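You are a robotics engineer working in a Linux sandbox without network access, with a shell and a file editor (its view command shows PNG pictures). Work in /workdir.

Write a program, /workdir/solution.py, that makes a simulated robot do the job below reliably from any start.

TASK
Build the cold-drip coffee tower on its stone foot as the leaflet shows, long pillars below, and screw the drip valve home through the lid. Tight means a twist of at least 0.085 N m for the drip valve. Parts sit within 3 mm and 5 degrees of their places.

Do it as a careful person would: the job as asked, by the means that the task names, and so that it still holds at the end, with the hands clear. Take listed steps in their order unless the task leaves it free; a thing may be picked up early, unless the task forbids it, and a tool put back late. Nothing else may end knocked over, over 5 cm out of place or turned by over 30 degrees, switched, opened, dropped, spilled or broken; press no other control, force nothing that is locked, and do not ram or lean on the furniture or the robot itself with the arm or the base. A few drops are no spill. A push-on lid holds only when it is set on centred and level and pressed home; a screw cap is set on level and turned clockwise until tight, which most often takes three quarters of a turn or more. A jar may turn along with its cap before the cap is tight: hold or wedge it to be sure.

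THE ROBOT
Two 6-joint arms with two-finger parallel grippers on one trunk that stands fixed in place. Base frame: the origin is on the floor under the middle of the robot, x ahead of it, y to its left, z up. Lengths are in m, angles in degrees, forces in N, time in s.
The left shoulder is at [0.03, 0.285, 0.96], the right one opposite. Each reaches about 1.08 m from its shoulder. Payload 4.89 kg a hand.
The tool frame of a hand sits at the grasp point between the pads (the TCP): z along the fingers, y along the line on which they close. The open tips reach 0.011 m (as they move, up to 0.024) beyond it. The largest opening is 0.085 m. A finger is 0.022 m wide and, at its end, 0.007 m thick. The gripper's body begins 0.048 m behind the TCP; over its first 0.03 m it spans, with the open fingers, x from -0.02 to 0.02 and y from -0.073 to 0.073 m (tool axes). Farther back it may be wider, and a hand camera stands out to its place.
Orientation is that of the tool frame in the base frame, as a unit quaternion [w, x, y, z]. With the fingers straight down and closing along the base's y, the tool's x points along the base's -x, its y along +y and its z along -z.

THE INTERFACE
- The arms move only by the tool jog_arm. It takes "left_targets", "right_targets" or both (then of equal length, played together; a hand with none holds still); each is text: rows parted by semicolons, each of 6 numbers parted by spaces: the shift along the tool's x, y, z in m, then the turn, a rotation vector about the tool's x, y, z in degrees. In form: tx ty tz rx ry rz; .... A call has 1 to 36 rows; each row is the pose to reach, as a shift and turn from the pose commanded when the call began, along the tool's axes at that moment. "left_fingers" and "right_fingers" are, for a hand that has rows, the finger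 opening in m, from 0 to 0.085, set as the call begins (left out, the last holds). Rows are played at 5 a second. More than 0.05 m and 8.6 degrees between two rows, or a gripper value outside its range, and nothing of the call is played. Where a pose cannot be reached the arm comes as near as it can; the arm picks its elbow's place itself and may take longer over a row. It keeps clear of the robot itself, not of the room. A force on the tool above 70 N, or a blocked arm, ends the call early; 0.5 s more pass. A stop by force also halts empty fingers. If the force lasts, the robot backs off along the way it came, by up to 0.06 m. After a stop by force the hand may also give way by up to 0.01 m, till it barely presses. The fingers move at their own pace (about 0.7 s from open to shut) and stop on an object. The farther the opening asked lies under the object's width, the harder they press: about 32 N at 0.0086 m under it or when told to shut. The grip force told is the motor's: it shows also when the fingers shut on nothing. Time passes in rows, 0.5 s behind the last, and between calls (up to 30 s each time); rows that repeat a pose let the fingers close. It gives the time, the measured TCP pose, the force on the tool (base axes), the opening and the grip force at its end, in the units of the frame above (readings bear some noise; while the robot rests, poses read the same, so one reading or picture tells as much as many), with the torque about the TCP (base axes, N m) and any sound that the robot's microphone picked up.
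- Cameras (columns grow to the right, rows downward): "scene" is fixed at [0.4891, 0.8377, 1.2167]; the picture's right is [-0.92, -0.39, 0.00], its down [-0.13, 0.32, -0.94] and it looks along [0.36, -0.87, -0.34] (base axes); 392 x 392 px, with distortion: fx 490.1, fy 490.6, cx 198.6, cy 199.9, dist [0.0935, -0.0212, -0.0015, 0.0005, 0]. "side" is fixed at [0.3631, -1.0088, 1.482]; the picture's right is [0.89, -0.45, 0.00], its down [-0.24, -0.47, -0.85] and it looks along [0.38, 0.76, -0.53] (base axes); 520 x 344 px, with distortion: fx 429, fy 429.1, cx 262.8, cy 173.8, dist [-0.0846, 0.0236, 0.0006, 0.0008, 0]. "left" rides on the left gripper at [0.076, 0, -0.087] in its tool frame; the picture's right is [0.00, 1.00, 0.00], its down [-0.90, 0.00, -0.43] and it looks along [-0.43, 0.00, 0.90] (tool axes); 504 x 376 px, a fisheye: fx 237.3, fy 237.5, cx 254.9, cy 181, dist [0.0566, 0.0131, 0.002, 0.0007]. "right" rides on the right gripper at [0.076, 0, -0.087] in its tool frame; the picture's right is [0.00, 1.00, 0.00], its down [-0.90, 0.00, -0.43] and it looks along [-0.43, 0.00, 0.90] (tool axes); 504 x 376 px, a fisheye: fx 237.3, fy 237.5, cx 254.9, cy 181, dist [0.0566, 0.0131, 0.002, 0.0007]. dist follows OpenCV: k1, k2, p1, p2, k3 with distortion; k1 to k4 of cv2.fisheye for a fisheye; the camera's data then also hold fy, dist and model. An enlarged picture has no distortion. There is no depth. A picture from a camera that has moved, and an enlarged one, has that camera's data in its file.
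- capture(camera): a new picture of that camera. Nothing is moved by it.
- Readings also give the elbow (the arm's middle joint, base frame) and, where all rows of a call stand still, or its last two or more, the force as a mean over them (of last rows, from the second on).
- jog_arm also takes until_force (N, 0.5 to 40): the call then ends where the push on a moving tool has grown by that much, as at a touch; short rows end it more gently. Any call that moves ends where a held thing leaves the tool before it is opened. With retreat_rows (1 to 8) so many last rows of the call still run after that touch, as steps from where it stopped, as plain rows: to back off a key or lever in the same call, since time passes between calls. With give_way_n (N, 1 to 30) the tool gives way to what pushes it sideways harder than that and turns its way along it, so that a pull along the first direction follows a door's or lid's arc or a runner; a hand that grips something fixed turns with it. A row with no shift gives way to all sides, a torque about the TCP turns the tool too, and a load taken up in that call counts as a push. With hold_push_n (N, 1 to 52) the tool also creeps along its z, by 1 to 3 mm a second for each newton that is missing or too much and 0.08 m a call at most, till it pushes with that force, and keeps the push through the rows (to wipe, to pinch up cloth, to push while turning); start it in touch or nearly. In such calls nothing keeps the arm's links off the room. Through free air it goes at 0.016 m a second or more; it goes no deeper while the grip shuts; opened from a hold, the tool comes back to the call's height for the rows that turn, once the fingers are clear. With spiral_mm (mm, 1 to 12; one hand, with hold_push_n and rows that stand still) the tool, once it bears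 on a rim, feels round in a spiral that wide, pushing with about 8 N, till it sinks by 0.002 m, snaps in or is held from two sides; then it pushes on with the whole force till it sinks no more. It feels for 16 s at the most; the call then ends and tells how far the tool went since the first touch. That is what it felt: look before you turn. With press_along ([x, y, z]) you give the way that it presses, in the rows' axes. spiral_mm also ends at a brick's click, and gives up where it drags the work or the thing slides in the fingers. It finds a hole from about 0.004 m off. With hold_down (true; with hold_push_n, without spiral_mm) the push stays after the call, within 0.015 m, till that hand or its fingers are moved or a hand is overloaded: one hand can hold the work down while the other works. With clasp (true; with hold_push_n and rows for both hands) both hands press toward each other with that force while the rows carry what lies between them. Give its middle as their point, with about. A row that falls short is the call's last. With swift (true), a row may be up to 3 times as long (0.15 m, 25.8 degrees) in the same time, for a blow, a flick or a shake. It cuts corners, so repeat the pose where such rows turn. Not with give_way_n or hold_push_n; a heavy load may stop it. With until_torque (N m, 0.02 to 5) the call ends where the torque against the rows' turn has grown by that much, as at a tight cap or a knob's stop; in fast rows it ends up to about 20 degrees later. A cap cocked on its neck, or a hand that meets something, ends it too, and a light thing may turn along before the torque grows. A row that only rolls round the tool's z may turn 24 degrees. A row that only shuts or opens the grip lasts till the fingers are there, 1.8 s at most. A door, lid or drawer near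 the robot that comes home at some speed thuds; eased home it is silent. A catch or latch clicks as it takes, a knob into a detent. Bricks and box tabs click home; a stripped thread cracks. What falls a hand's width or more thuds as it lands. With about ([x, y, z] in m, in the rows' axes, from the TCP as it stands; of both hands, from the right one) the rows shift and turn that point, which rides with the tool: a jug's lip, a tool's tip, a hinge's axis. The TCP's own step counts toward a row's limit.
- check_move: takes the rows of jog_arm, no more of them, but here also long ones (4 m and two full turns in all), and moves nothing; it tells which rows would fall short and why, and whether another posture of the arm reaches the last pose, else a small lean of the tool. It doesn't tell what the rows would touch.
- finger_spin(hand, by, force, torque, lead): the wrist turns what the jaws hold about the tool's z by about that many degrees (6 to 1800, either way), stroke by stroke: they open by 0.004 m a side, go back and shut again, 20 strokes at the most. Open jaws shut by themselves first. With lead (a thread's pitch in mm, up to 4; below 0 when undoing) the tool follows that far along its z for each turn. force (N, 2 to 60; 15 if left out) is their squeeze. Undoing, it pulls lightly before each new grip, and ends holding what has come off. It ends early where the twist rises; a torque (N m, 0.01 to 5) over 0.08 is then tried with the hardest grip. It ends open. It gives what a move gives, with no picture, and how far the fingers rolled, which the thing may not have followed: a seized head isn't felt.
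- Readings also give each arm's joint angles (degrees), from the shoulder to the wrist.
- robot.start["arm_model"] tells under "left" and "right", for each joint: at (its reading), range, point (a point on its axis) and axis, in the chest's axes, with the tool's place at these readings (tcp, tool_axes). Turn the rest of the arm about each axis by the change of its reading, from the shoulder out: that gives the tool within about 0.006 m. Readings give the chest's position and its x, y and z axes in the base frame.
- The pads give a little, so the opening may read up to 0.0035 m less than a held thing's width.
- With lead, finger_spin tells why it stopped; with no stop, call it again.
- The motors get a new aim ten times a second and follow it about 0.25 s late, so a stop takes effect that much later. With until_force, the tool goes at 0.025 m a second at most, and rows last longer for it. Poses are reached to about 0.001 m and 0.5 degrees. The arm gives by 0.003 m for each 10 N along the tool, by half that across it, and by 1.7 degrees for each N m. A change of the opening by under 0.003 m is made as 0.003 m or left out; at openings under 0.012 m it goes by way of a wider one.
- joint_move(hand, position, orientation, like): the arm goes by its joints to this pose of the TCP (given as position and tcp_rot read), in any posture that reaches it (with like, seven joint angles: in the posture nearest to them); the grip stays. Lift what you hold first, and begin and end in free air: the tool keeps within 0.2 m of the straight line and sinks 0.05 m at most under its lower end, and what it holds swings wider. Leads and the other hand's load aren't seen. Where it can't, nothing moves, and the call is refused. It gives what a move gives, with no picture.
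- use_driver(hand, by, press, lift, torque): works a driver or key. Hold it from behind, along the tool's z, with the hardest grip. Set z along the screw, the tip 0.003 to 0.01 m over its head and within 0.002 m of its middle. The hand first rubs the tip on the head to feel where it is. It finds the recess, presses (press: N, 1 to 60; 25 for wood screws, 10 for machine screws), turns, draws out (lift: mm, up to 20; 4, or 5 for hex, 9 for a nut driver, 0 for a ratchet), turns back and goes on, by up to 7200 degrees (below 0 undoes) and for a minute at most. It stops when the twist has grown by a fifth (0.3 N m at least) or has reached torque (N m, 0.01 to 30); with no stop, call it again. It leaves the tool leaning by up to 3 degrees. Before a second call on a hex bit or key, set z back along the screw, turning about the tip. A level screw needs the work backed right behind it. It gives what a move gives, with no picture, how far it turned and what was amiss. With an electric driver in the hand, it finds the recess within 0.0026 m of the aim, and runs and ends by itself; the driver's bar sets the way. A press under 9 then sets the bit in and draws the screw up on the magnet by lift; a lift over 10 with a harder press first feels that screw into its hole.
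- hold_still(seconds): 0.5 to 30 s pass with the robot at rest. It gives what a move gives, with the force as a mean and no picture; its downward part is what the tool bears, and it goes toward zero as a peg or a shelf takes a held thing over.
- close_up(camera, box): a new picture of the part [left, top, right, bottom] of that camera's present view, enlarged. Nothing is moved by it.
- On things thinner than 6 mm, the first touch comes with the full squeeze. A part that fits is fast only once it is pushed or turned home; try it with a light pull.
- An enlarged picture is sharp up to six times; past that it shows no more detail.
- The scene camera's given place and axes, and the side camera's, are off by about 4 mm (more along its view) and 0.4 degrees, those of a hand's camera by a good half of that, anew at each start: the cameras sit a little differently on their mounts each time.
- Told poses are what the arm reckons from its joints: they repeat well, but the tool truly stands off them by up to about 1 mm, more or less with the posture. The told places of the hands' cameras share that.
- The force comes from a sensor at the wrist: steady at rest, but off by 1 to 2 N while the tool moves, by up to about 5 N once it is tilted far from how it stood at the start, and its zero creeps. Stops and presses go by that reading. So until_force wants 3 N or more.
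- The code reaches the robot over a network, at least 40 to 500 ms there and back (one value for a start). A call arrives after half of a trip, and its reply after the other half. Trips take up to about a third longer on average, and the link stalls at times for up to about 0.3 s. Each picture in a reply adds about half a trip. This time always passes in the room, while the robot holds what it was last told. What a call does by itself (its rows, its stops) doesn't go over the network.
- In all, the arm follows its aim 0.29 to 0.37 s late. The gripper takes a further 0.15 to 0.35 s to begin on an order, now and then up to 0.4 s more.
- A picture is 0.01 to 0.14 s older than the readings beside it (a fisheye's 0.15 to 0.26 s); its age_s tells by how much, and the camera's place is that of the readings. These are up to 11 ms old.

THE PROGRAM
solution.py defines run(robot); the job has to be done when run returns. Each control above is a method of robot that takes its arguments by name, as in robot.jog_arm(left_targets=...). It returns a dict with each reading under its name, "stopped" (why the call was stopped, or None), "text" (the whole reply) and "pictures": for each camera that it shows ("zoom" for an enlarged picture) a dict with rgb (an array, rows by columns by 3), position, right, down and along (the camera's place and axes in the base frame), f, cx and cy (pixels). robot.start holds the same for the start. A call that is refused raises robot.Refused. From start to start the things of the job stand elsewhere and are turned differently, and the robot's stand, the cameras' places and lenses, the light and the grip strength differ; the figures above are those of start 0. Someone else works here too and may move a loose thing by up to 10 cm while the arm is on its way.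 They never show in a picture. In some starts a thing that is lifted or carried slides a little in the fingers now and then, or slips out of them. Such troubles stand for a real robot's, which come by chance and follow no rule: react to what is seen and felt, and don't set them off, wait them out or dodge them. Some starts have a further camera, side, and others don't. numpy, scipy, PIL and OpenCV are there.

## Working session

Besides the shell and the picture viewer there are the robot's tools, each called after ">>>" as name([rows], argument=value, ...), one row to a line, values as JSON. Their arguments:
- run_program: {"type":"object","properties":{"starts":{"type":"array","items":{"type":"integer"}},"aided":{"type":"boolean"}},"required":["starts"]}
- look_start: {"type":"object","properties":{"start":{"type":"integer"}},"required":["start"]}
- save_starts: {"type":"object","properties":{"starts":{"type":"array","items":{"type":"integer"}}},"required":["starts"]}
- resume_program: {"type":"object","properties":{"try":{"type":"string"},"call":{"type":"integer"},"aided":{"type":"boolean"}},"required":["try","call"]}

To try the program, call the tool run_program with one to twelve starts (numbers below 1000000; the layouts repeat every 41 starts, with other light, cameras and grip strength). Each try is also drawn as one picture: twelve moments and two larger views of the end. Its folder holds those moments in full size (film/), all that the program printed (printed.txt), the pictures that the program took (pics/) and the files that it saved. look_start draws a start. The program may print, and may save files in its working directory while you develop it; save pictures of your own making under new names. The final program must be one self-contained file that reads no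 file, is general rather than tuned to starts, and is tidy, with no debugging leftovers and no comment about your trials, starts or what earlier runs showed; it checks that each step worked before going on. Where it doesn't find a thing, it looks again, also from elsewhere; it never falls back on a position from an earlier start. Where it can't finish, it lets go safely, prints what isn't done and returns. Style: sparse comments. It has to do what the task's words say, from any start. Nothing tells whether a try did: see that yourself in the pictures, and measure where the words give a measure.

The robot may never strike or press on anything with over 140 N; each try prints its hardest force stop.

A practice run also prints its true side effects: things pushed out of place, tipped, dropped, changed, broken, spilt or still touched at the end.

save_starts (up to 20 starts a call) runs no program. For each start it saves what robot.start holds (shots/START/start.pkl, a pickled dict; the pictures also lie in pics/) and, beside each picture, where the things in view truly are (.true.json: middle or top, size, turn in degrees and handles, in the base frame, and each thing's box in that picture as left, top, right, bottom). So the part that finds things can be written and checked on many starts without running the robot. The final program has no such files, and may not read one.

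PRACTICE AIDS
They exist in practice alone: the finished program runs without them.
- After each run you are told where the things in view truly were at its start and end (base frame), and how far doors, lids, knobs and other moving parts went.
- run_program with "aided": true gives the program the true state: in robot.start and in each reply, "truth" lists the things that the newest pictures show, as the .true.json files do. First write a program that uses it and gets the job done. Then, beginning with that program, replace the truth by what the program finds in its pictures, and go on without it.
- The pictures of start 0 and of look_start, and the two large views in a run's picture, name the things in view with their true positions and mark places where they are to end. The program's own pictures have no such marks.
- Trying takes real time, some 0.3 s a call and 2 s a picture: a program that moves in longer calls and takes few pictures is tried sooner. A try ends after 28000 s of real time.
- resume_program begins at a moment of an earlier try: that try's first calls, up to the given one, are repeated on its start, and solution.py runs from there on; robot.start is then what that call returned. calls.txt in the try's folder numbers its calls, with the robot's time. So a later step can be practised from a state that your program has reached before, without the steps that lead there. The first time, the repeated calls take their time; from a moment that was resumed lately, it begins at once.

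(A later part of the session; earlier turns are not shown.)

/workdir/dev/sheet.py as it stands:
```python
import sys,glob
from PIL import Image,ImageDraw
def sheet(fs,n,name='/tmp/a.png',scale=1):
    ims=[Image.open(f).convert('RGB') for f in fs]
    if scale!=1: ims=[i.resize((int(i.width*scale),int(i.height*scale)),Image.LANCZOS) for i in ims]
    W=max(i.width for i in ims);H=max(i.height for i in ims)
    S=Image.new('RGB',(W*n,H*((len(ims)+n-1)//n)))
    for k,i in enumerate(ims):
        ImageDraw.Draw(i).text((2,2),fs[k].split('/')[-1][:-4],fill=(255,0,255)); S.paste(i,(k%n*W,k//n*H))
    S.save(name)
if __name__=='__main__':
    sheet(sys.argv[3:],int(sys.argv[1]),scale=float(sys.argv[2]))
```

```bash
cd /workdir; ls runs/017_start1 runs/017_start1/pics; python3 dev/sheet.py 3 1 runs/017_start1/pics/*left.png runs/017_start1/pics/*right.png; python3 - <<'E'
import pickle
L=pickle.load(open('/workdir/runs/017_start1/log.pkl','rb'))
h,c,P,w,T=L[0]
print({k:(v if k!='rgb' else v.shape) for k,v in c.items()})
print(T if not isinstance(T,list) else T[:3])
E
```

```text
runs/017_start1:
calls.txt
film
film.png
log.pkl
pics
printed.txt
solution.py

runs/017_start1/pics:
000_left.json
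000_left.png
000_right.json
000_right.png
000_scene.json
000_scene.png
000_side.json
000_side.png
008_left.json
008_left.png
012_left.json
012_left.png
016_left.json
016_left.png
019_left.json
019_left.png
024_right.json
024_right.png
028_right.json
028_right.png
032_right.json
032_right.png
035_right.json
035_right.png
{'position': array([0.581 , 0.4084, 1.0597]), 'right': array([0.0864, 0.9963, 0.0015]), 'down': array([ 0.7221, -0.0637,  0.6888]), 'along': array([ 0.6863, -0.0584, -0.725 ]), 'f': 237.3, 'cx': 254.9, 'cy': 181.0, 'fy': 237.5, 'dist': array([0.0566, 0.0131, 0.002 , 0.0007]), 'model': 'fisheye', 'age_s': 0.206, 'rgb': (376, 504, 3)}
[{'name': 'tower foot', 'centre': [0.785, 0.02, 0.752], 'size': [0.164, 0.164, 0.024], 'yaw': -90.0, 'tilt': 0, 'foot_top_z': [0.74, 0.764]}, {'name': 'long pillar', 'centre': [0.895, -0.145, 0.812], 'size': [0.018, 0.018, 0.127], 'yaw': -90.0, 'tilt': 0, 'foot_top_z': [0.749, 0.876]}, {'name': 'long pillar', 'centre': [0.895, -0.215, 0.812], 'size': [0.018, 0.018, 0.127], 'yaw': -90.0, 'tilt': 0, 'foot_top_z': [0.749, 0.876]}]
```

View /tmp/a.png

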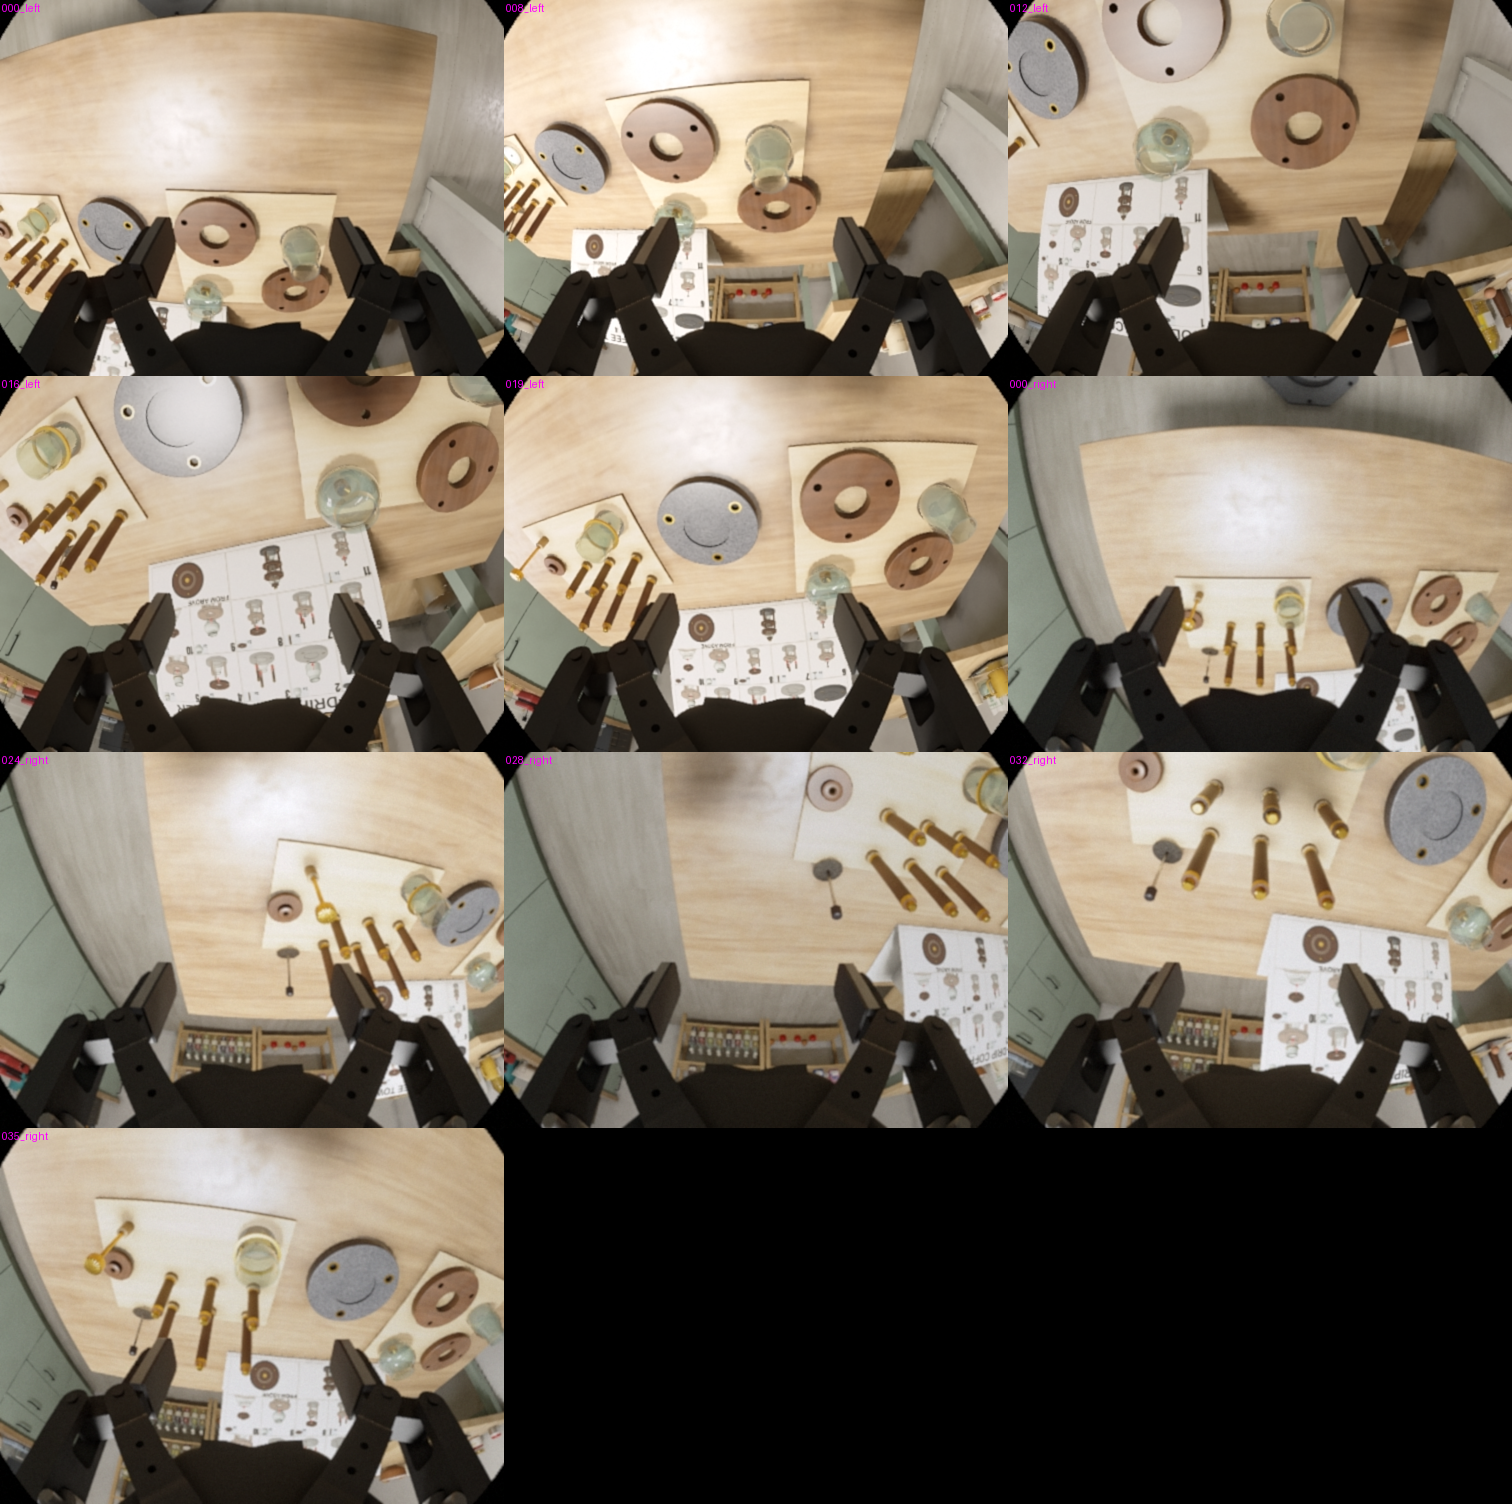

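```bash
cd /workdir; cat > dev/layouts.py <<'E'
import json,glob,pickle,numpy as np
def layout(n):
    T=[]
    for f in sorted(glob.glob(f'/workdir/shots/{n}/pics/*.true.json')):
        d=json.load(open(f)); d=d['things'] if isinstance(d,dict) else d
        for t in d:
            if 'centre' in t and not any(u['name']==t['name'] and np.allclose(u['centre'],t['centre'],atol=.002) for u in T): T.append(t)
    return T
if __name__=='__main__':
    for n in range(40):
        T=layout(n); s=''
        for nm,a in (('tower foot','F'),('coffee carafe','C'),('ring shelf','S'),('water globe','G'),('globe lid','L'),('stemmed filter','Fi')):
            for t in T:
                if t['name']==nm: s+=f" {a}{t['centre'][0]*100:.0f},{t['centre'][1]*100:.0f}"+(f"/{t['tilt']:.0f}" if t['tilt']>1 else '')
        print(n,len(T),s, set(t['name'] for t in T)-{'tower foot','coffee carafe','ring shelf','water globe','globe lid','stemmed filter','long pillar','short pillar','grounds beaker','drip valve'} if n<2 else '')
E
python3 dev/layouts.py; python3 - <<'E'
import pickle,cv2,numpy as np
L=pickle.load(open('/workdir/runs/006_start29/log.pkl','rb'))
ims=[]
for i,e in enumerate(L):
    print(i,e[0],np.round(e[1],3),round(e[2]['f']))
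    if 'leaf' not in e[0]: ims.append(e[2]['rgb'][::-1,::-1])
while len(ims)%5: ims.append(ims[0]*0)
S=np.vstack([np.hstack(ims[i:i+5]) for i in range(0,len(ims),5)])
cv2.imwrite('/tmp/a.png',cv2.resize(S,None,fx=.7,fy=.7,interpolation=cv2.INTER_AREA)[...,::-1])
E
```

```text
0 15  F84,-13 C80,28 S83,8 S102,24 G100,1 L101,-39 Fi79,-40 set()
1 16  F78,2 C79,41 S77,25 S94,41 G94,21 L81,-38 Fi94,-35/16 {'wide glassware board'}
2 16  F78,-8 C78,28 S78,14 S91,28 G95,-2 L97,-46 Fi86,-45 
3 16  F84,2 C77,37 S83,23 S98,43 G100,12/14 L98,-34/18 Fi81,-30 
4 16  F78,-8 C76,27 S78,13 S92,26 G95,2/12 L96,-34 Fi74,-36 
5 16  F78,-3 C76,34 S77,18 S96,37 G95,5 L92,-40 Fi97,-26 
6 16  F78,-13 C72,27 S79,10 S92,23 G95,-16 L91,-52 Fi81,-49 
7 16  F84,-8 C82,33 S82,14 S97,26 G99,2/15 L97,-45 Fi102,-34 
8 16  F78,7 C73,45 S78,28 S92,41 G95,15 L97,-16 Fi74,-20 
9 16  F78,-3 C72,34 S77,19 S91,32 G94,-3 L86,-44 Fi72,-34 
10 15  F78,2 C71,39 S77,24 S88,42 G94,20 L97,-37 Fi97,-18 
11 16  F78,2 C74,42 S78,23 S95,43 G95,8 L84,-39 Fi96,-22 
12 16  F78,-3 C71,37 S78,18 S90,37 G95,12 L96,-24 Fi94,-44/15 
13 16  F78,-3 C76,37 S77,17 S91,30 G94,14 L95,-36 Fi74,-30 
14 16  F78,-3 C75,32 S78,18 S94,38 G96,10 L89,-41 Fi74,-30 
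15 16  F78,-3 C75,31 S78,18 S92,31 G97,7/14 L96,-29 Fi85,-42 
16 16  F78,-3 C76,37 S78,18 S92,31 G95,-8 L96,-34 Fi75,-34 
17 16  F78,-8 C76,31 S78,16 S92,28 G93,7 L85,-46 Fi97,-43 
18 16  F78,-3 C76,34 S77,17 S90,30 G94,14 L90,-42 Fi78,-34 
19 16  F78,-3 C77,37 S77,20 S92,32 G96,7 L94,-43/11 Fi74,-34 
20 16  F78,-8 C75,30 S77,14 S93,32 G94,10 L97,-38 Fi74,-36 
21 16  F78,2 C75,40 S78,23 S92,36 G95,4 L94,-34/13 Fi84,-36 
22 16  F84,-3 C77,35 S83,17 S95,38 G100,15 L94,-42 Fi84,-40 
23 16  F78,7 C76,47 S78,28 S92,41 G95,17/12 L82,-33 Fi74,-20 
24 15  F78,-3 C75,37 S79,17 S92,31 G95,-3 L105,-40 Fi75,-35 
25 16  F78,-3 C79,38 S77,18 S95,32 G95,6 L80,-43 Fi74,-30 
26 16  F78,-3 C74,37 S78,18 S91,36 G95,9 L85,-42 Fi94,-42/19 
27 16  F78,-8 C75,29 S78,13 S90,32 G93,9 L97,-42 Fi97,-28 
28 16  F78,-8 C72,31 S78,13 S92,33 G92,11 L92,-45/20 Fi95,-32 
29 16  F78,-3 C72,38 S78,18 S92,31 G95,0 L88,-41 Fi74,-30 
30 16  F84,-8 C76,32 S83,16 S97,29 G100,-6 L98,-48/13 Fi101,-34 
31 16  F78,-3 C75,31 S79,17 S92,31 G94,-5 L82,-44 Fi94,-40/16 
32 16  F78,2 C76,43 S78,23 S92,36 G94,5 L97,-27 Fi79,-33 
33 16  F78,2 C78,41 S78,23 S96,42 G94,12/11 L97,-31 Fi72,-30 
34 16  F84,-3 C77,36 S83,18 S97,31 G99,16 L88,-41 Fi102,-30 
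35 16  F78,2 C72,41 S78,22 S92,35 G94,6 L88,-38 Fi74,-26 
36 15  F78,2 C71,42 S78,25 S90,40 G95,19 L94,-36/12 Fi74,-26 
37 16  F78,-8 C71,30 S78,12 S92,26 G95,-10 L97,-40 Fi74,-36 
38 16  F78,7 C78,46 S78,30 S92,43 G95,6 L95,-24 Fi76,-24 
39 16  F78,-13 C75,24 S78,8 S92,21 G95,-12 L91,-53 Fi80,-49 
0 foot [ 0.785 -0.03   0.764] 582
1 foot [ 0.785 -0.03   0.764] 582
2 foot [ 0.754 -0.084  0.764] 1848
3 lid [ 0.885 -0.409  0.774] 1684
4 valve [ 0.742 -0.4    0.85 ] 1848
5 filter [ 0.742 -0.305  0.83 ] 1848
6 filter [ 0.742 -0.305  0.77 ] 1848
7 pillar [ 0.895 -0.195  0.87 ] 1848
8 pillar [ 0.83  -0.195  0.76 ] 1848
9 beaker [ 0.744 -0.205  0.824] 1117
10 leaflet [ 1.1  -0.03  0.87] 329
11 shelf [0.782 0.179 0.766] 623
12 shelf [0.782 0.179 0.766] 623
13 carafe [0.724 0.377 0.834] 985
14 globe [0.949 0.004 0.822] 1008
15 leaflet [ 1.1  -0.03  0.87] 383
```

View /tmp/a.png

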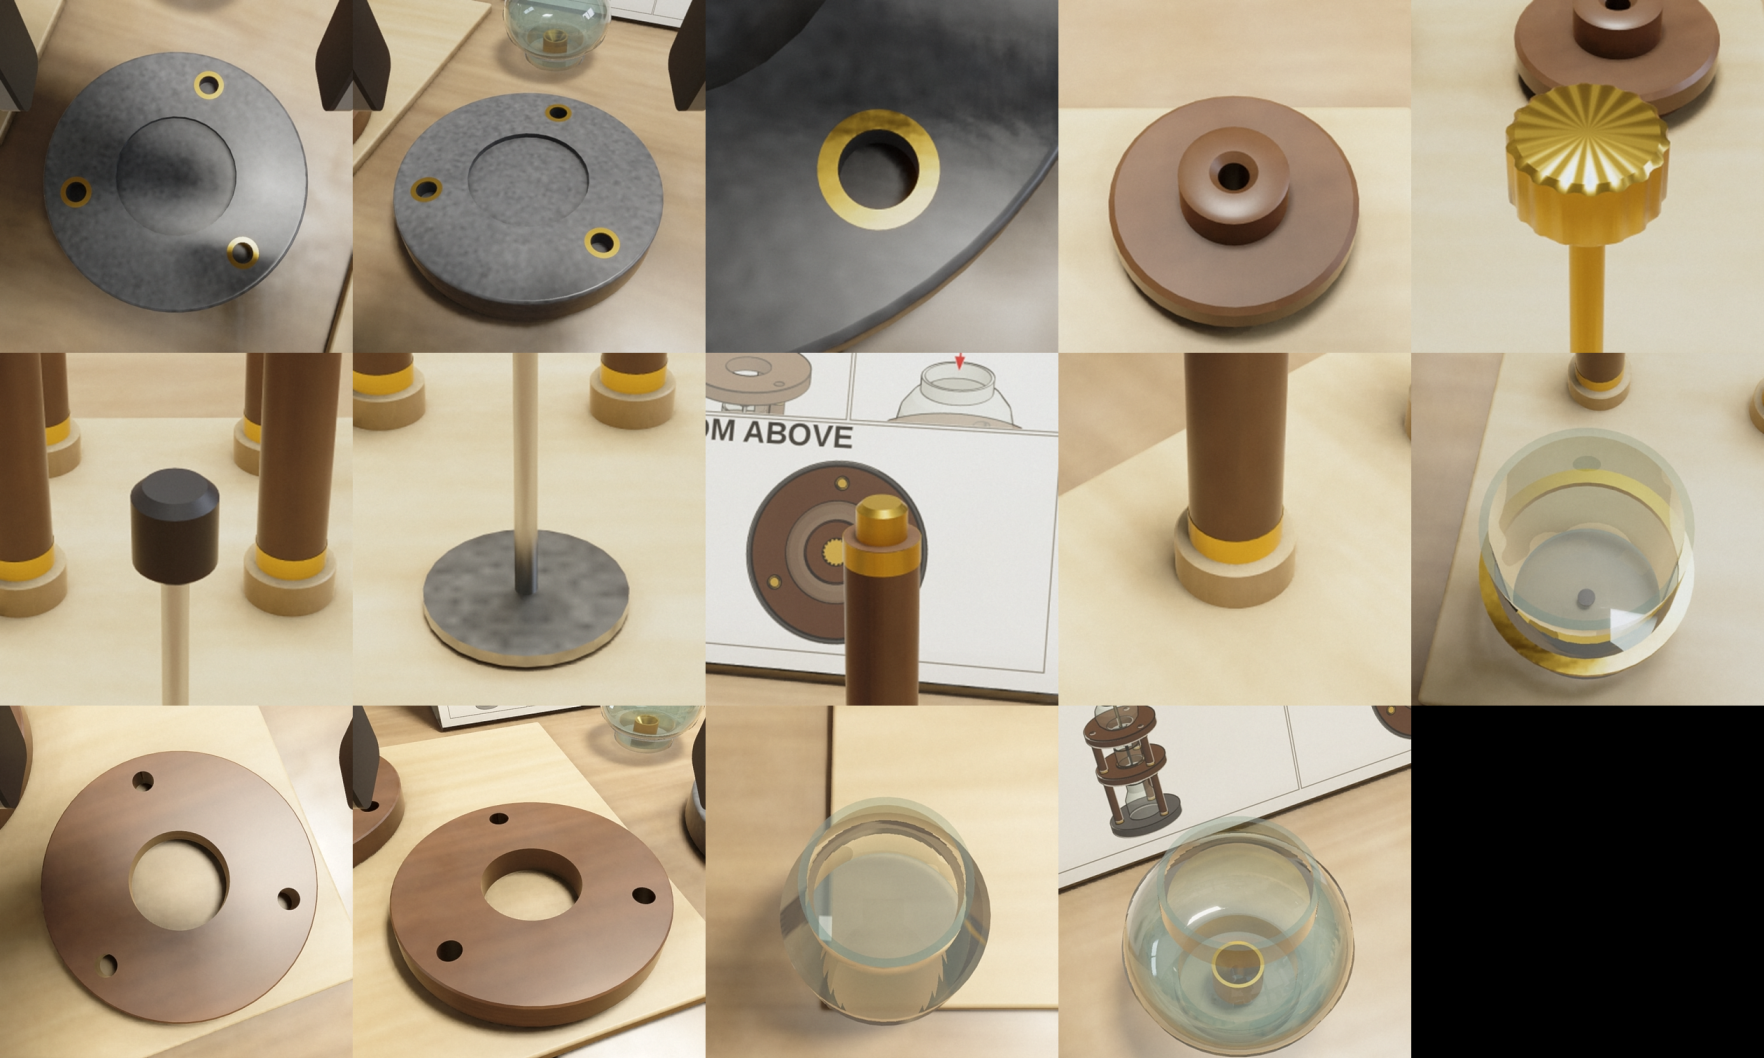

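```bash
mkdir -p /workdir/src; cd /workdir/src; cat > a_geom.py <<'E'
"""Builds the cold-drip coffee tower, guided by the two hand cameras and the wrist sensors."""
import itertools
import math

import cv2
import numpy as np
from scipy.spatial.transform import Rotation

MM = 0.001
X, Y, UP = np.eye(3)
TABLE, BOARD = 0.740, 0.748
HANDS = ('left', 'right')
OTHER = {'left': 'right', 'right': 'left'}
SIDE = {'left': 1, 'right': -1}


class Trouble(Exception):
    """A step did not work."""


# ---------------------------------------------------------------- geometry

def norm(v):
    return float(np.linalg.norm(v))


def unit(v):
    return np.asarray(v, float) / (norm(v) + 1e-12)


def spin(vector):
    return Rotation.from_rotvec(vector).as_matrix()


def spin_of(R):
    return Rotation.from_matrix(R).as_rotvec()


def rot(axis, degrees):
    return spin(unit(axis) * math.radians(degrees))


def angle(a, b):
    return math.degrees(math.atan2(norm(np.cross(a, b)), float(np.dot(a, b))))


def swing(a, b):
    """The shortest turn that takes direction a to direction b."""
    axis = np.cross(a, b)
    return rot(axis if norm(axis) > 1e-9 else np.cross(a, X + 2 * Y), angle(a, b))


def heading(v):
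    return math.degrees(math.atan2(v[1], v[0]))


def flat(v):
    return np.array([v[0], v[1], 0.0])


def pose(p=(0, 0, 0), R=np.eye(3)):
    T = np.eye(4)
    T[:3, :3], T[:3, 3] = R, p
    return T


def inverse(T):
    return pose(-T[:3, :3].T @ T[:3, 3], T[:3, :3].T)


def apply(T, points):
    return points @ T[:3, :3].T + T[:3, 3]


def shifted(T, by):
    return pose(T[:3, 3] + by, T[:3, :3])


def turned(T, R, about):
    return pose(about + R @ (T[:3, 3] - about), R @ T[:3, :3])


def apart(A, B):
    """Distance and angle between two poses."""
    return norm(A[:3, 3] - B[:3, 3]), math.degrees(norm(spin_of(B[:3, :3] @ A[:3, :3].T)))


def between(A, B, step, degrees):
    """Evenly spaced poses after A, up to B."""
    far, turn = apart(A, B)
    n = max(1, math.ceil(max(far / step, turn / degrees) - 1e-6))
    vector = spin_of(B[:3, :3] @ A[:3, :3].T)
    return [pose(A[:3, 3] + (B - A)[:3, 3] * k / n, spin(vector * k / n) @ A[:3, :3]) for k in range(1, n + 1)]


def facing(yaw, lean):
    """Tool axes: fingers down, leaning toward the heading yaw, with the camera behind them."""
    return rot(UP, yaw) @ rot(Y, -lean) @ np.diag([-1.0, 1.0, -1.0])


# ---------------------------------------------------------------- the parts

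class Shape:
    """A solid of revolution, in mm from the middle of its underside.

    solid: annular slabs (r0, r1, z0, z1); opaque: how many of them block the view;
    walls: profile pieces (r0, z0, r1, z1) that show an outline;
    rings: circular edges (r, z, weight); holes: the same round each of the three peg holes.
    """

    def __init__(self, solid, walls, rings, holes=(), opaque=None):
        self.solid = np.array(solid, float) * MM
        self.opaque = self.solid[:opaque]
        self.radius, self.height = self.solid[:, 1].max(), self.solid[:, 3].max()
        self.holed = bool(holes)
        circles = [(np.zeros(3), *ring) for ring in rings]
        circles += [(offset, *ring) for offset in HOLES for ring in holes]
        self.rings = np.vstack([self.circle(*c) for c in circles])
        self.walls = np.vstack([self.wall(*np.array(w) * MM) for w in walls])
        self.cloud = np.vstack([self.skin(*slab) for slab in self.solid])

    @staticmethod
    def circle(centre, r, z, weight):
        n = int(np.clip(2.2 * r, 16, 90))
        a = np.arange(n) * 2 * math.pi / n
        c, s, o = np.cos(a), np.sin(a), np.ones(n)
        return np.c_[np.c_[r * c, r * s, z * o] * MM + centre, -s, c, 0 * o, weight * o]

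    @staticmethod
    def wall(r0, z0, r1, z1):
        length = math.hypot(r1 - r0, z1 - z0)
        n = max(2, int(length / (2.5 * MM)))
        t = (np.arange(n) + 0.5) / n
        return np.c_[r0 + (r1 - r0) * t, z0 + (z1 - z0) * t, np.tile([(r1 - r0) / length, (z1 - z0) / length], (n, 1))]

    @staticmethod
    def skin(r0, r1, z0, z1):
        def spaced(a, b, gap):
            return np.linspace(a, b, math.ceil((b - a) / gap) + 1)
        profile = [(r1, z) for z in spaced(z0, z1, 6 * MM)] + [(r, z1) for r in spaced(r0, r1, 9 * MM)[:-1]]
        return np.array([(r * math.cos(a), r * math.sin(a), z) for r, z in profile
                         for a in np.linspace(0, 2 * math.pi, max(6, int(r / MM)), endpoint=False)])

    def distance(self, points):
        r, z = np.hypot(points[:, 0], points[:, 1])[:, None], points[:, 2:]
        r0, r1, z0, z1 = self.solid.T
        dr, dz = np.maximum(np.where(r0 > 0, r0, -1) - r, r - r1), np.maximum(z0 - z, z - z1)
        return (np.hypot(np.maximum(dr, 0), np.maximum(dz, 0)) + np.minimum(np.maximum(dr, dz), 0)).min(1)

    def hides(self, points, eye, grow):
        """Which of the points the solid hides from the eye, all in its own frame."""
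        if not len(self.opaque):
            return np.zeros(len(points), bool)
        r0, r1, z0, z1 = (self.opaque + np.array([-1, 1, -1, 1]) * grow).T
        ray = eye - points
        rise = np.where(np.abs(ray[:, 2:]) < 1e-9, 1e-9, ray[:, 2:])
        ta, tb = (z0 - points[:, 2:]) / rise, (z1 - points[:, 2:]) / rise
        near, far = np.maximum(np.minimum(ta, tb), 0), np.minimum(np.maximum(ta, tb), 1)
        a = (ray[:, :2] ** 2).sum(1)[:, None] + 1e-12
        b = (ray[:, :2] * points[:, :2]).sum(1)[:, None]
        c = (points[:, :2] ** 2).sum(1)[:, None]
        least, first, last = ((a * t + 2 * b) * t + c for t in (np.minimum(np.maximum(-b / a, near), far), near, far))
        return ((near < far) & (least < r1 ** 2) & (np.maximum(first, last) > np.maximum(r0, 0) ** 2)).any(1)

    def edges(self, eye):
        """Points, directions and weights of the edges as seen from the eye."""
        r, z, dr, dz = self.walls.T
        cosine = (r + dr / dz * (eye[2] - z)) / (math.hypot(eye[0], eye[1]) + 1e-9)
        found = [self.rings]
        for sign in (1, -1):
            a = math.atan2(eye[1], eye[0]) + sign * np.arccos(np.clip(cosine, -1, 1))
            c, s = np.cos(a), np.sin(a)
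            found.append(np.c_[r * c, r * s, z, dr * c, dr * s, dz, np.ones_like(r)][np.abs(cosine) < 0.9])
        found = np.vstack(found)
        return found[:, :3], found[:, 3:6], found[:, 6]


def pillar(n):
    return Shape([(0, 6, 0, 9), (0, 9, 9, n - 9), (0, 6, n - 9, n)],
                 [(6, 1.5, 6, 9), (9.1, 9, 9.1, n - 9), (6, n - 9, 6, n - 1.5)],
                 [(4.5, 0, 1), (6, 1.5, 0.5), (9.2, 9, 1), (9.2, 15, 1.5),
                  (9.2, n - 15, 1.5), (9.2, n - 9, 1), (6, n - 1.5, 0.5), (4.5, n, 1)])


HOLES = [rot(UP, a) @ X * 62 * MM for a in (0, 120, 240)]
SHAPES = {
    'foot': Shape([(0, 82, 0, 20), (37, 82, 20, 24)], [(82, 0, 82, 22.7)],
                  [(82, 22.7, 0.5), (82, 0, 0.3), (37, 24, 1)], holes=[(6.35, 24, 1.5), (9.5, 24, 1.5)]),
    'shelf': Shape([(29, 78, 0, 18)], [(78, 0, 78, 17)],
                   [(78, 17.5, 1), (78, 0, 0.4), (29, 18, 1), (29, 0, 0.5)], holes=[(6.4, 18, 2)]),
    'long pillar': pillar(127),
    'short pillar': pillar(92),
    'carafe': Shape([(0, 36, 0, 50), (0, 33, 50, 58), (0, 29, 58, 66), (0, 24.5, 66, 86)],
                    [(36, 2, 36, 46), (36, 46, 24, 68), (24, 68, 24, 86)],
                    [(24, 86, 1), (21.4, 86, 1), (36, 46, 0.4), (24, 68, 0.3), (35, 0, 0.4)], opaque=0),
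    'beaker': Shape([(28, 32.5, 36.5, 39.5), (0, 28, 0, 3), (25.3, 28, 3, 76)],
                    [(28, 3, 28, 36), (28, 40, 28, 76)],
                    [(28, 76, 1), (25.3, 76, 1), (32.5, 39.5, 1), (32.5, 36.5, 0.5), (28, 39.5, 0.5), (26.5, 0, 0.4)],
                    opaque=1),
    'filter': Shape([(0, 23, 0, 3), (0, 2.5, 3, 74), (0, 7.5, 74, 90)],
                    [(2.5, 5, 2.5, 74), (7.5, 74, 7.5, 88)],
                    [(23, 3, 1), (23, 0, 0.5), (7.5, 74, 1.5), (7.5, 88, 1), (5.5, 90, 0.7)]),
    'globe': Shape([(3, 10.5, 2, 20), (0, 28, 0, 16), (0, 41, 16, 26), (38, 45, 26, 56), (32, 41, 56, 64),
                    (26, 35, 64, 70), (25.5, 28, 70, 82)],
                   [(28, 2, 28, 16), (36, 16, 43, 28), (43, 28, 45, 40), (45, 40, 43, 52), (43, 52, 36, 64),
                    (28, 70, 28, 82), (10.5, 4, 10.5, 20)],
                   [(28, 82, 1), (25.5, 82, 1), (10.5, 20, 1.5), (28, 70, 0.3), (27, 0, 0.3), (36, 16, 0.3)], opaque=1),
    'lid': Shape([(0, 25.2, 0, 7.5), (0, 29, 7.5, 15.5), (3.5, 12.5, 15.5, 26)],
                 [(25.2, 1, 25.2, 7.5), (29, 7.5, 29, 14.5), (12.5, 15.5, 12.5, 25.5)],
                 [(29, 14.5, 1), (29, 7.5, 0.6), (12.5, 15.5, 1), (12.5, 25.5, 1), (3.5, 24, 1), (5.5, 26, 0.5),
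                  (24.5, 0, 0.5)]),
    'valve': Shape([(0, 3, 0, 97), (0, 12.5, 97, 110)],
                   [(3, 4, 3, 97), (12.5, 97, 12.5, 109)], [(12.2, 97, 1.5), (12, 109.5, 1.5)]),
}


class Part:
    def __init__(self, kind, T, sunk=0.0):
        self.kind, self.shape, self.T = kind, SHAPES[kind], T
        self.sunk = sunk                # height up to which a holder covers it
        self.hand = self.grip = None    # who holds it, and its pose in that tool's frame

    @property
    def base(self):
        return self.T[:3, 3]

    @property
    def axis(self):
        return self.T[:3, 2]

    @property
    def middle(self):
        return self.at(self.shape.height / 2)

    def at(self, height):
        return self.base + self.axis * height

    def moved(self, T):
        return Part(self.kind, T, self.sunk)


# ---------------------------------------------------------------- the arms

def tip(width):
    """How far the finger tips reach beyond the TCP."""
    return -0.033 + math.sqrt(0.057 ** 2 - (width / 2 - 0.006) ** 2)


def hand_boxes(width):
    """Middles and half sizes of boxes that hold the hand, in the tool frame; the camera comes last."""
    y, z = width / 2 / MM, tip(width) / MM
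    finger = [(-11, 11, y, y + 7.5, z - 37.5, z), (-7.5, 7.5, y + 7, y + 13, z - 45, z - 7),
              (-14, 14, y - 1, y + 30, z - 60, z - 38), (-19, 19, 0, max(y + 28, 50), -72, z - 52)]
    boxes = finger + [(a, b, -d, -c, e, f) for a, b, c, d, e, f in finger]
    boxes += [(-19, 19, -64, 64, -103, -62), (-19, 19, -22, 22, -70, -48), (-54, 36, -30, 30, -200, -88),
              (62, 100, -15, 15, -118, -82)]
    boxes = np.array(boxes, float).reshape(-1, 3, 2) * MM
    return boxes.mean(2), (boxes[..., 1] - boxes[..., 0]) / 2


JOINT_RANGE = np.array([[-170, -95, 2, -66, 15, -175], [170, 112, 164, 273, 165, 175]])


def posture(hand, T):
    """The arm at a tool pose: (degrees to the nearest joint limit, points from the elbow to the hand)."""
    side, z = -SIDE[hand], T[:3, 2]
    shoulder = np.array([0.06, 0.42 * SIDE[hand], 0.96])
    wrist = T[:3, 3] - 0.242 * z - shoulder
    pan = math.atan2(wrist[1], wrist[0]) - math.asin(side * 0.134 / max(norm(wrist[:2]), 0.135))
    ahead, across = np.array([math.cos(pan), math.sin(pan), 0]), np.array([-math.sin(pan), math.cos(pan), 0])
    link = unit(np.cross(z, across))
    knuckle = wrist - 0.1 * link
    u, v = knuckle @ ahead, knuckle[2]
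    cosine = (u * u + v * v - 0.425 ** 2 - 0.392 ** 2) / (2 * 0.425 * 0.392)
    if abs(cosine) > 1:
        return -1.0, None
    elbow = math.acos(cosine)
    lift = math.atan2(u, v) - math.atan2(0.392 * math.sin(elbow), 0.425 + 0.392 * cosine)
    joints = np.degrees([side * pan, lift, elbow, lift + elbow + math.pi / 2 - math.atan2(link @ ahead, link[2]),
                         math.acos(np.clip(side * z @ across, -1, 1)),
                         side * math.atan2(np.cross(-link, T[:3, 0]) @ z, -link @ T[:3, 0])])
    chain = [0.425 * (math.sin(lift) * ahead + math.cos(lift) * UP), u * ahead + v * UP, knuckle, wrist, wrist + 0.08 * z]
    return min((joints - JOINT_RANGE[0]).min(), (JOINT_RANGE[1] - joints).min()), shoulder + np.array(chain)
E
cat > b_vision.py <<'E'


# ---------------------------------------------------------------- seeing

ORIENTATIONS = 12
COLOUR = np.array([[0.577, 0.577, 0.577], [1.4, 0, -1.4], [-0.8, 1.6, -0.8]], np.float32)


class View:
    """A picture of a hand camera. mount corrects the camera's place; hands is {hand: (tool pose, opening)}."""

    def __init__(self, picture, hand, mount, hands):
        self.hand, self.hands = hand, hands
        self.told = pose(picture['position'], np.array([picture[k] for k in ('right', 'down', 'along')]).T)
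        self.T = self.told @ mount
        self.focal = np.array([picture['f'], picture.get('fy', picture['f'])])
        self.centre = np.array([picture['cx'], picture['cy']])
        self.lens = picture['dist'] if picture.get('model') == 'fisheye' else None
        self.rgb = np.asarray(picture['rgb'])
        self.size = np.array(self.rgb.shape[1::-1])
        self.image = cv2.transform(np.log(self.rgb.astype(np.float32) + 25), COLOUR)
        self.maps = {}

    @property
    def eye(self):
        return self.T[:3, 3]

    def project(self, points):
        q = (points - self.eye) @ self.T[:3, :3]
        xy = q[:, :2] / np.maximum(q[:, 2:], 1e-3)
        if self.lens is not None:
            r = np.hypot(xy[:, :1], xy[:, 1:]) + 1e-9
            t = np.arctan(r)
            xy = xy / r * t * np.polyval([*self.lens[::-1], 1], t * t)
        return xy * self.focal + self.centre

    def scale(self, point):
        """Pixels per metre at the point."""
        return self.focal[0] / norm(point - self.eye)

    def behind_hands(self, points):
        hidden = np.zeros(len(points), bool)
        for hand, (T, width) in self.hands.items():
            middle, half = (b[:-1] if hand == self.hand else b for b in hand_boxes(width))
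            start = apply(inverse(T), points)[:, None]
            ray = apply(inverse(T), self.eye) - start + 1e-9
            ta, tb = (middle - half - MM - start) / ray, (middle + half + MM - start) / ray
            hidden |= (np.maximum(np.minimum(ta, tb).max(2), 0) < np.minimum(np.maximum(ta, tb).min(2), 1)).any(1)
        return hidden

    def edges(self, part, scene=(), border=4):
        """The part's visible edge points: places, pixels, pixel normals, pixels per metre of shift, weights."""
        eye = apply(inverse(part.T), self.eye)
        points, along, weight = part.shape.edges(eye)
        keep = ~part.shape.hides(points, eye, -0.35 * MM) & (points[:, 2] >= part.sunk)
        points, along, weight = apply(part.T, points[keep]), along[keep] @ part.T[:3, :3].T, weight[keep]
        pixels = self.project(points)
        keep = (pixels > border).all(1) & (pixels < self.size - 1 - border).all(1)
        if self.lens is not None:
            keep &= np.hypot(*(pixels - self.centre).T) < 1.15 * self.focal[0]
        if keep.any():
            keep &= ~self.behind_hands(points)
            sight = unit(part.middle - self.eye)
            for other in scene:
                bulk = sum(math.hypot(p.shape.radius, p.shape.height / 2) for p in (part, other))
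                if other is not part and norm(np.cross(other.middle - self.eye, sight)) < bulk:
                    back = inverse(other.T)
                    keep &= ~other.shape.hides(apply(back, points), apply(back, self.eye), 0.2 * MM)
        points, along, weight, pixels = points[keep], along[keep], weight[keep], pixels[keep]
        slope = np.stack([self.project(points + 1e-4 * e) - pixels for e in np.eye(3)], 2) / 1e-4
        tangent = np.einsum('nij,nj->ni', slope, along)
        length = np.hypot(*tangent.T) + 1e-9
        weight = weight * np.clip(length / self.scale(part.middle), 0.2, 1)
        return points, pixels, tangent[:, ::-1] * [-1, 1] / length[:, None], slope, weight

    @staticmethod
    def gradients(image, blur):
        """Colour gradients, and the level under which they count as grain."""
        image = cv2.GaussianBlur(image, (0, 0), blur)
        gx, gy = cv2.Sobel(image, -1, 1, 0, scale=1 / 8), cv2.Sobel(image, -1, 0, 1, scale=1 / 8)
        grain = np.percentile((gx ** 2 + gy ** 2).sum(2)[::3, ::3], 35)
        return gx, gy, 5 * grain + (0.012 / blur) ** 2

    def edge_map(self, shrink):
        """Per orientation, how much more edge there is at a pixel than round about it."""
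        if shrink not in self.maps:
            image = cv2.resize(self.image, None, fx=1 / shrink, fy=1 / shrink, interpolation=cv2.INTER_AREA)
            gx, gy, grain = self.gradients(image, 0.7)
            xx, xy, yy = (cv2.GaussianBlur(m.sum(2), (0, 0), 0.6) for m in (gx * gx, gx * gy, gy * gy))
            layers = []
            for a in np.arange(ORIENTATIONS) * math.pi / ORIENTATIONS:
                c, s = math.cos(a), math.sin(a)
                across = c * c * xx + 2 * c * s * xy + s * s * yy
                beside = [cv2.warpAffine(across, np.float32([[1, 0, k * c], [0, 1, k * s]]), across.shape[::-1],
                                         borderMode=cv2.BORDER_REPLICATE) for k in (-1, 1)]
                ridge = across / (across + 6 * (xx + yy - across) + grain) * (across >= np.maximum(*beside))
                ridge = cv2.GaussianBlur(cv2.dilate(ridge, np.ones((3, 3), np.uint8)), (0, 0), 0.8)
                layers.append(ridge - cv2.blur(ridge, (13, 13)))
            self.maps[shrink] = np.array(layers, np.float32)
        return self.maps[shrink]

    def crossings(self, pixels, normals, reach):
        """Offsets and strengths of the picture's edges along each normal."""
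        if 'fine' not in self.maps:
            self.maps['fine'] = self.gradients(self.image, 0.7 if self.lens is not None else 1.2)
        gx, gy, grain = self.maps['fine']
        steps = np.arange(-reach - 1, reach + 2)
        line = pixels[:, None] + steps[:, None] * normals[:, None]
        tangents = (normals[:, ::-1] * [-1, 1])[:, None]
        gx, gy = (sum(cv2.remap(g, (line + k * tangents).astype(np.float32), None, cv2.INTER_LINEAR)
                      for k in (-1.5, 0, 1.5)) / 3 for g in (gx, gy))
        nx, ny = normals[:, :1, None], normals[:, 1:, None]
        across, along = ((gx * nx + gy * ny) ** 2).sum(2), ((gx * ny - gy * nx) ** 2).sum(2)
        before, here, after = (np.sqrt(a) for a in (across[:, :-2], across[:, 1:-1], across[:, 2:]))
        strength = (across / (across + 6 * along + grain))[:, 1:-1] * ((here > before) & (here >= after))
        return steps[1:-1] + np.clip((after - before) / (2 * (2 * here - before - after) + 1e-9), -0.5, 0.5), strength


def shift_scores(views, part, shifts, scene=(), grain=1.0 * MM, most=150):
    """How well the part's edges show in the views when it is shifted by each of shifts."""
    total, count = np.zeros(len(shifts)), 0.0
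    for view in views:
        _, pixels, normals, slope, weight = view.edges(part, scene)
        if len(pixels) < 8:
            continue
        shrink = max(1, round(view.scale(part.middle) * grain))
        layers = view.edge_map(shrink)
        some = slice(None, None, math.ceil(len(pixels) / most))
        layer = np.rint(np.arctan2(normals[some, 1], normals[some, 0]) / math.pi * ORIENTATIONS).astype(int) % ORIENTATIONS
        at = ((pixels[some, :, None] + 0.5 + slope[some] @ shifts.T) / shrink).astype(int)
        seen = layers[layer[:, None], at[:, 1].clip(0, layers.shape[1] - 1), at[:, 0].clip(0, layers.shape[2] - 1)]
        total += weight[some] @ seen * some.step
        count += weight.sum()
    return total / (count + 0.5 * part.shape.rings[:, 6].sum())


def lattice(reach, step, rise=0.0):
    def ticks(r):
        return np.arange(-round(r / step), round(r / step) + 1) * step
    return np.array(list(itertools.product(ticks(reach), ticks(reach), ticks(rise))))


def best_shift(views, part, poses, shifts, scene=(), grain=1.0 * MM):
    """The best score and pose among the poses, each moved by each of shifts."""
    scene = [other for other in scene if other is not part]
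    scores = np.array([shift_scores(views, part.moved(T), shifts, scene, grain) for T in poses])
    k, j = np.unravel_index(scores.argmax(), scores.shape)
    return scores[k, j], shifted(poses[k], shifts[j])


def slack(side, up, tilt, yaw=0.1):
    """Spread of a pose about the base's axes, from mm and degrees."""
    return np.array([side * MM, side * MM, up * MM, *np.radians([tilt, tilt, yaw])])


def fit(views, spreads, scene=(), start=1.2 * MM, wobble=0.5 * MM, mounts=False):
    """Moves parts ({part: spread of its pose}) until their edges lie on those of the views.

    Each view may be off by wobble; with mounts, all share an error of the camera's mount, too.
    Returns for each part the share of its edges that were found.
    """
    parts, first = list(spreads), {p: p.T for p in spreads}
    scene = list({*scene, *parts})
    cameras = [view.T for view in views]
    spread = [*spreads.values()] + [np.array([wobble] * 3 + [wobble / 0.4] * 3)] * len(views)
    spread.append(np.array([2.5 * MM] * 3 + [math.radians(0.3)] * 3) * (1 if mounts else 1e-4))
    prior, state = 1 / np.concatenate(spread) ** 2, np.zeros(6 * len(spread))
    for blur in np.geomspace(start, 0.2 * MM, 4):
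        blocks = []
        for (i, part), (j, view) in itertools.product(enumerate(parts), enumerate(views, len(parts))):
            points, pixels, normals, slope, weight = view.edges(part, scene)
            if len(points) < 5:
                continue
            g = np.einsum('ni,nij->nj', normals, slope)
            rows = np.zeros((len(points), len(state)))
            rows[:, 6 * i:6 * i + 6] = np.c_[g, np.cross(points - part.middle, g)]
            rows[:, 6 * j:6 * j + 6] = rows[:, -6:] = -np.c_[g @ view.T[:3, :3], np.cross(points - view.eye, g) @ view.T[:3, :3]]
            scale = view.scale(part.middle)
            sigma = max(0.7, blur * scale)
            blocks.append((part, rows, weight, sigma, scale, *view.crossings(pixels, normals, math.ceil(3 * sigma) + 1)))
        step, found, whole = np.zeros_like(state), {}, {}
        for _ in range(8):
            H, pull = np.diag(prior), -prior * state
            found, whole = dict.fromkeys(parts, 0.0), dict.fromkeys(parts, 10.0)
            for part, rows, weight, sigma, scale, offsets, strength in blocks:
                likely = strength ** 2 * np.exp(-0.5 * ((offsets - (rows @ step)[:, None]) / sigma) ** 2)
                mass = likely.sum(1)
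                trust = weight * mass / (mass + 0.1)
                found[part] += trust.sum()
                whole[part] += weight.sum()
                trust = trust / (4 * (0.4 ** 2 + (0.25 * MM * scale) ** 2))
                H += rows.T @ (rows * trust[:, None])
                pull += rows.T @ (trust * (likely * offsets).sum(1) / (mass + 1e-9))
            step = np.linalg.solve(H, pull)
        state += step
        moves = state.reshape(-1, 6)
        for part, move in zip(parts, moves):
            part.T = shifted(turned(first[part], spin(move[3:]), part.moved(first[part]).middle), move[:3])
        for view, T, move in zip(views, cameras, moves[len(parts):] + moves[-1]):
            view.T = T @ pose(move[:3], spin(move[3:]))
    for view, T in zip(views, cameras):
        view.T = T @ pose(moves[-1, :3], spin(moves[-1, 3:]))
    return {part: found[part] / whole[part] for part in parts}
E
cat > /workdir/dev/lib.py <<'E'
import glob,pickle,sys,time
for f in sorted(glob.glob('/workdir/src/[a-z]_*.py')): exec(compile(open(f).read(),f,'exec'))
NAMES={'tower foot':'foot','ring shelf':'shelf','coffee carafe':'carafe','grounds beaker':'beaker','stemmed filter':'filter','water globe':'globe','globe lid':'lid','drip valve':'valve','long pillar':'long pillar','short pillar':'short pillar'}
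def true_parts(T):
    out=[]
    for t in T:
        if t['name'] in NAMES:
            k=NAMES[t['name']]; c=np.array(t['centre'],float)
            p=Part(k,pose(c-UP*SHAPES[k].height/2,rot(UP,t['yaw']+90))); p.tilt=t['tilt']; p.c=c; out.append(p)
    return out
def overlay(view,parts,scene=(),z=2,flip=True):
    im=cv2.resize(view.rgb,None,fx=z,fy=z,interpolation=cv2.INTER_CUBIC)
    for p in parts:
        _,px,n,_,w=view.edges(p,scene)
        for (u,v),ww in zip(px,w): cv2.circle(im,(int((u+.5)*z*8-4),int((v+.5)*z*8-4)),8,(255,0,255) if ww>.45 else (0,120,255),-1,cv2.LINE_AA,3)
    return im[::-1,::-1] if flip else im
def sheet(ims,n,name='/tmp/a.png',s=1):
    H=max(i.shape[0] for i in ims);W=max(i.shape[1] for i in ims)
    S=np.zeros((H*((len(ims)+n-1)//n),W*n,3),np.uint8)
    for k,i in enumerate(ims): S[k//n*H:k//n*H+i.shape[0],k%n*W:k%n*W+i.shape[1]]=i
    if s!=1: S=cv2.resize(S,None,fx=s,fy=s,interpolation=cv2.INTER_AREA)
    cv2.imwrite(name,S[...,::-1])
E
cat > /workdir/dev/t1.py <<'E'
exec(open('/workdir/dev/lib.py').read())
from layouts import layout
L=pickle.load(open('/workdir/runs/006_start29/log.pkl','rb'))
P=true_parts(layout(29))
V=[View(e[2],'x',np.eye(4),{'x':(pose(*e[3]),.085)}) for e in L]
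ims=[]
for i in map(int,sys.argv[1:]):
    e=L[i]; v=V[i]
    p=min(P,key=lambda p:norm((p.middle-e[1])[:2])); p=p.moved(p.T)
    if p.kind.endswith('pillar'): p.sunk=.0095
    T0=p.T; t=time.time()
    s,p.T=best_shift([v],p,[p.T],lattice(.006,.001))
    q=fit([v],{p:slack(3,.3,.3,5 if p.shape.holed else .1)})
    print(i,p.kind,round(s,2),round(q[p],2),np.round((p.T-T0)[:3,3]*1000,1),round(time.time()-t,2))
    ims.append(overlay(v,[p]))
sheet(ims,2)
E
cd /workdir/dev; python3 t1.py 1 3 12 9
```

```text
1 foot 0.26 0.74 [1.8 0.1 0.1] 0.06
3 lid 0.19 0.76 [ 1.5 -0.3 -0.1] 0.04
12 shelf 0.24 0.66 [-0.7 -1.7  0.4] 0.05
9 beaker 0.14 0.75 [ 1.7 -0.2 -0.2] 0.04
```

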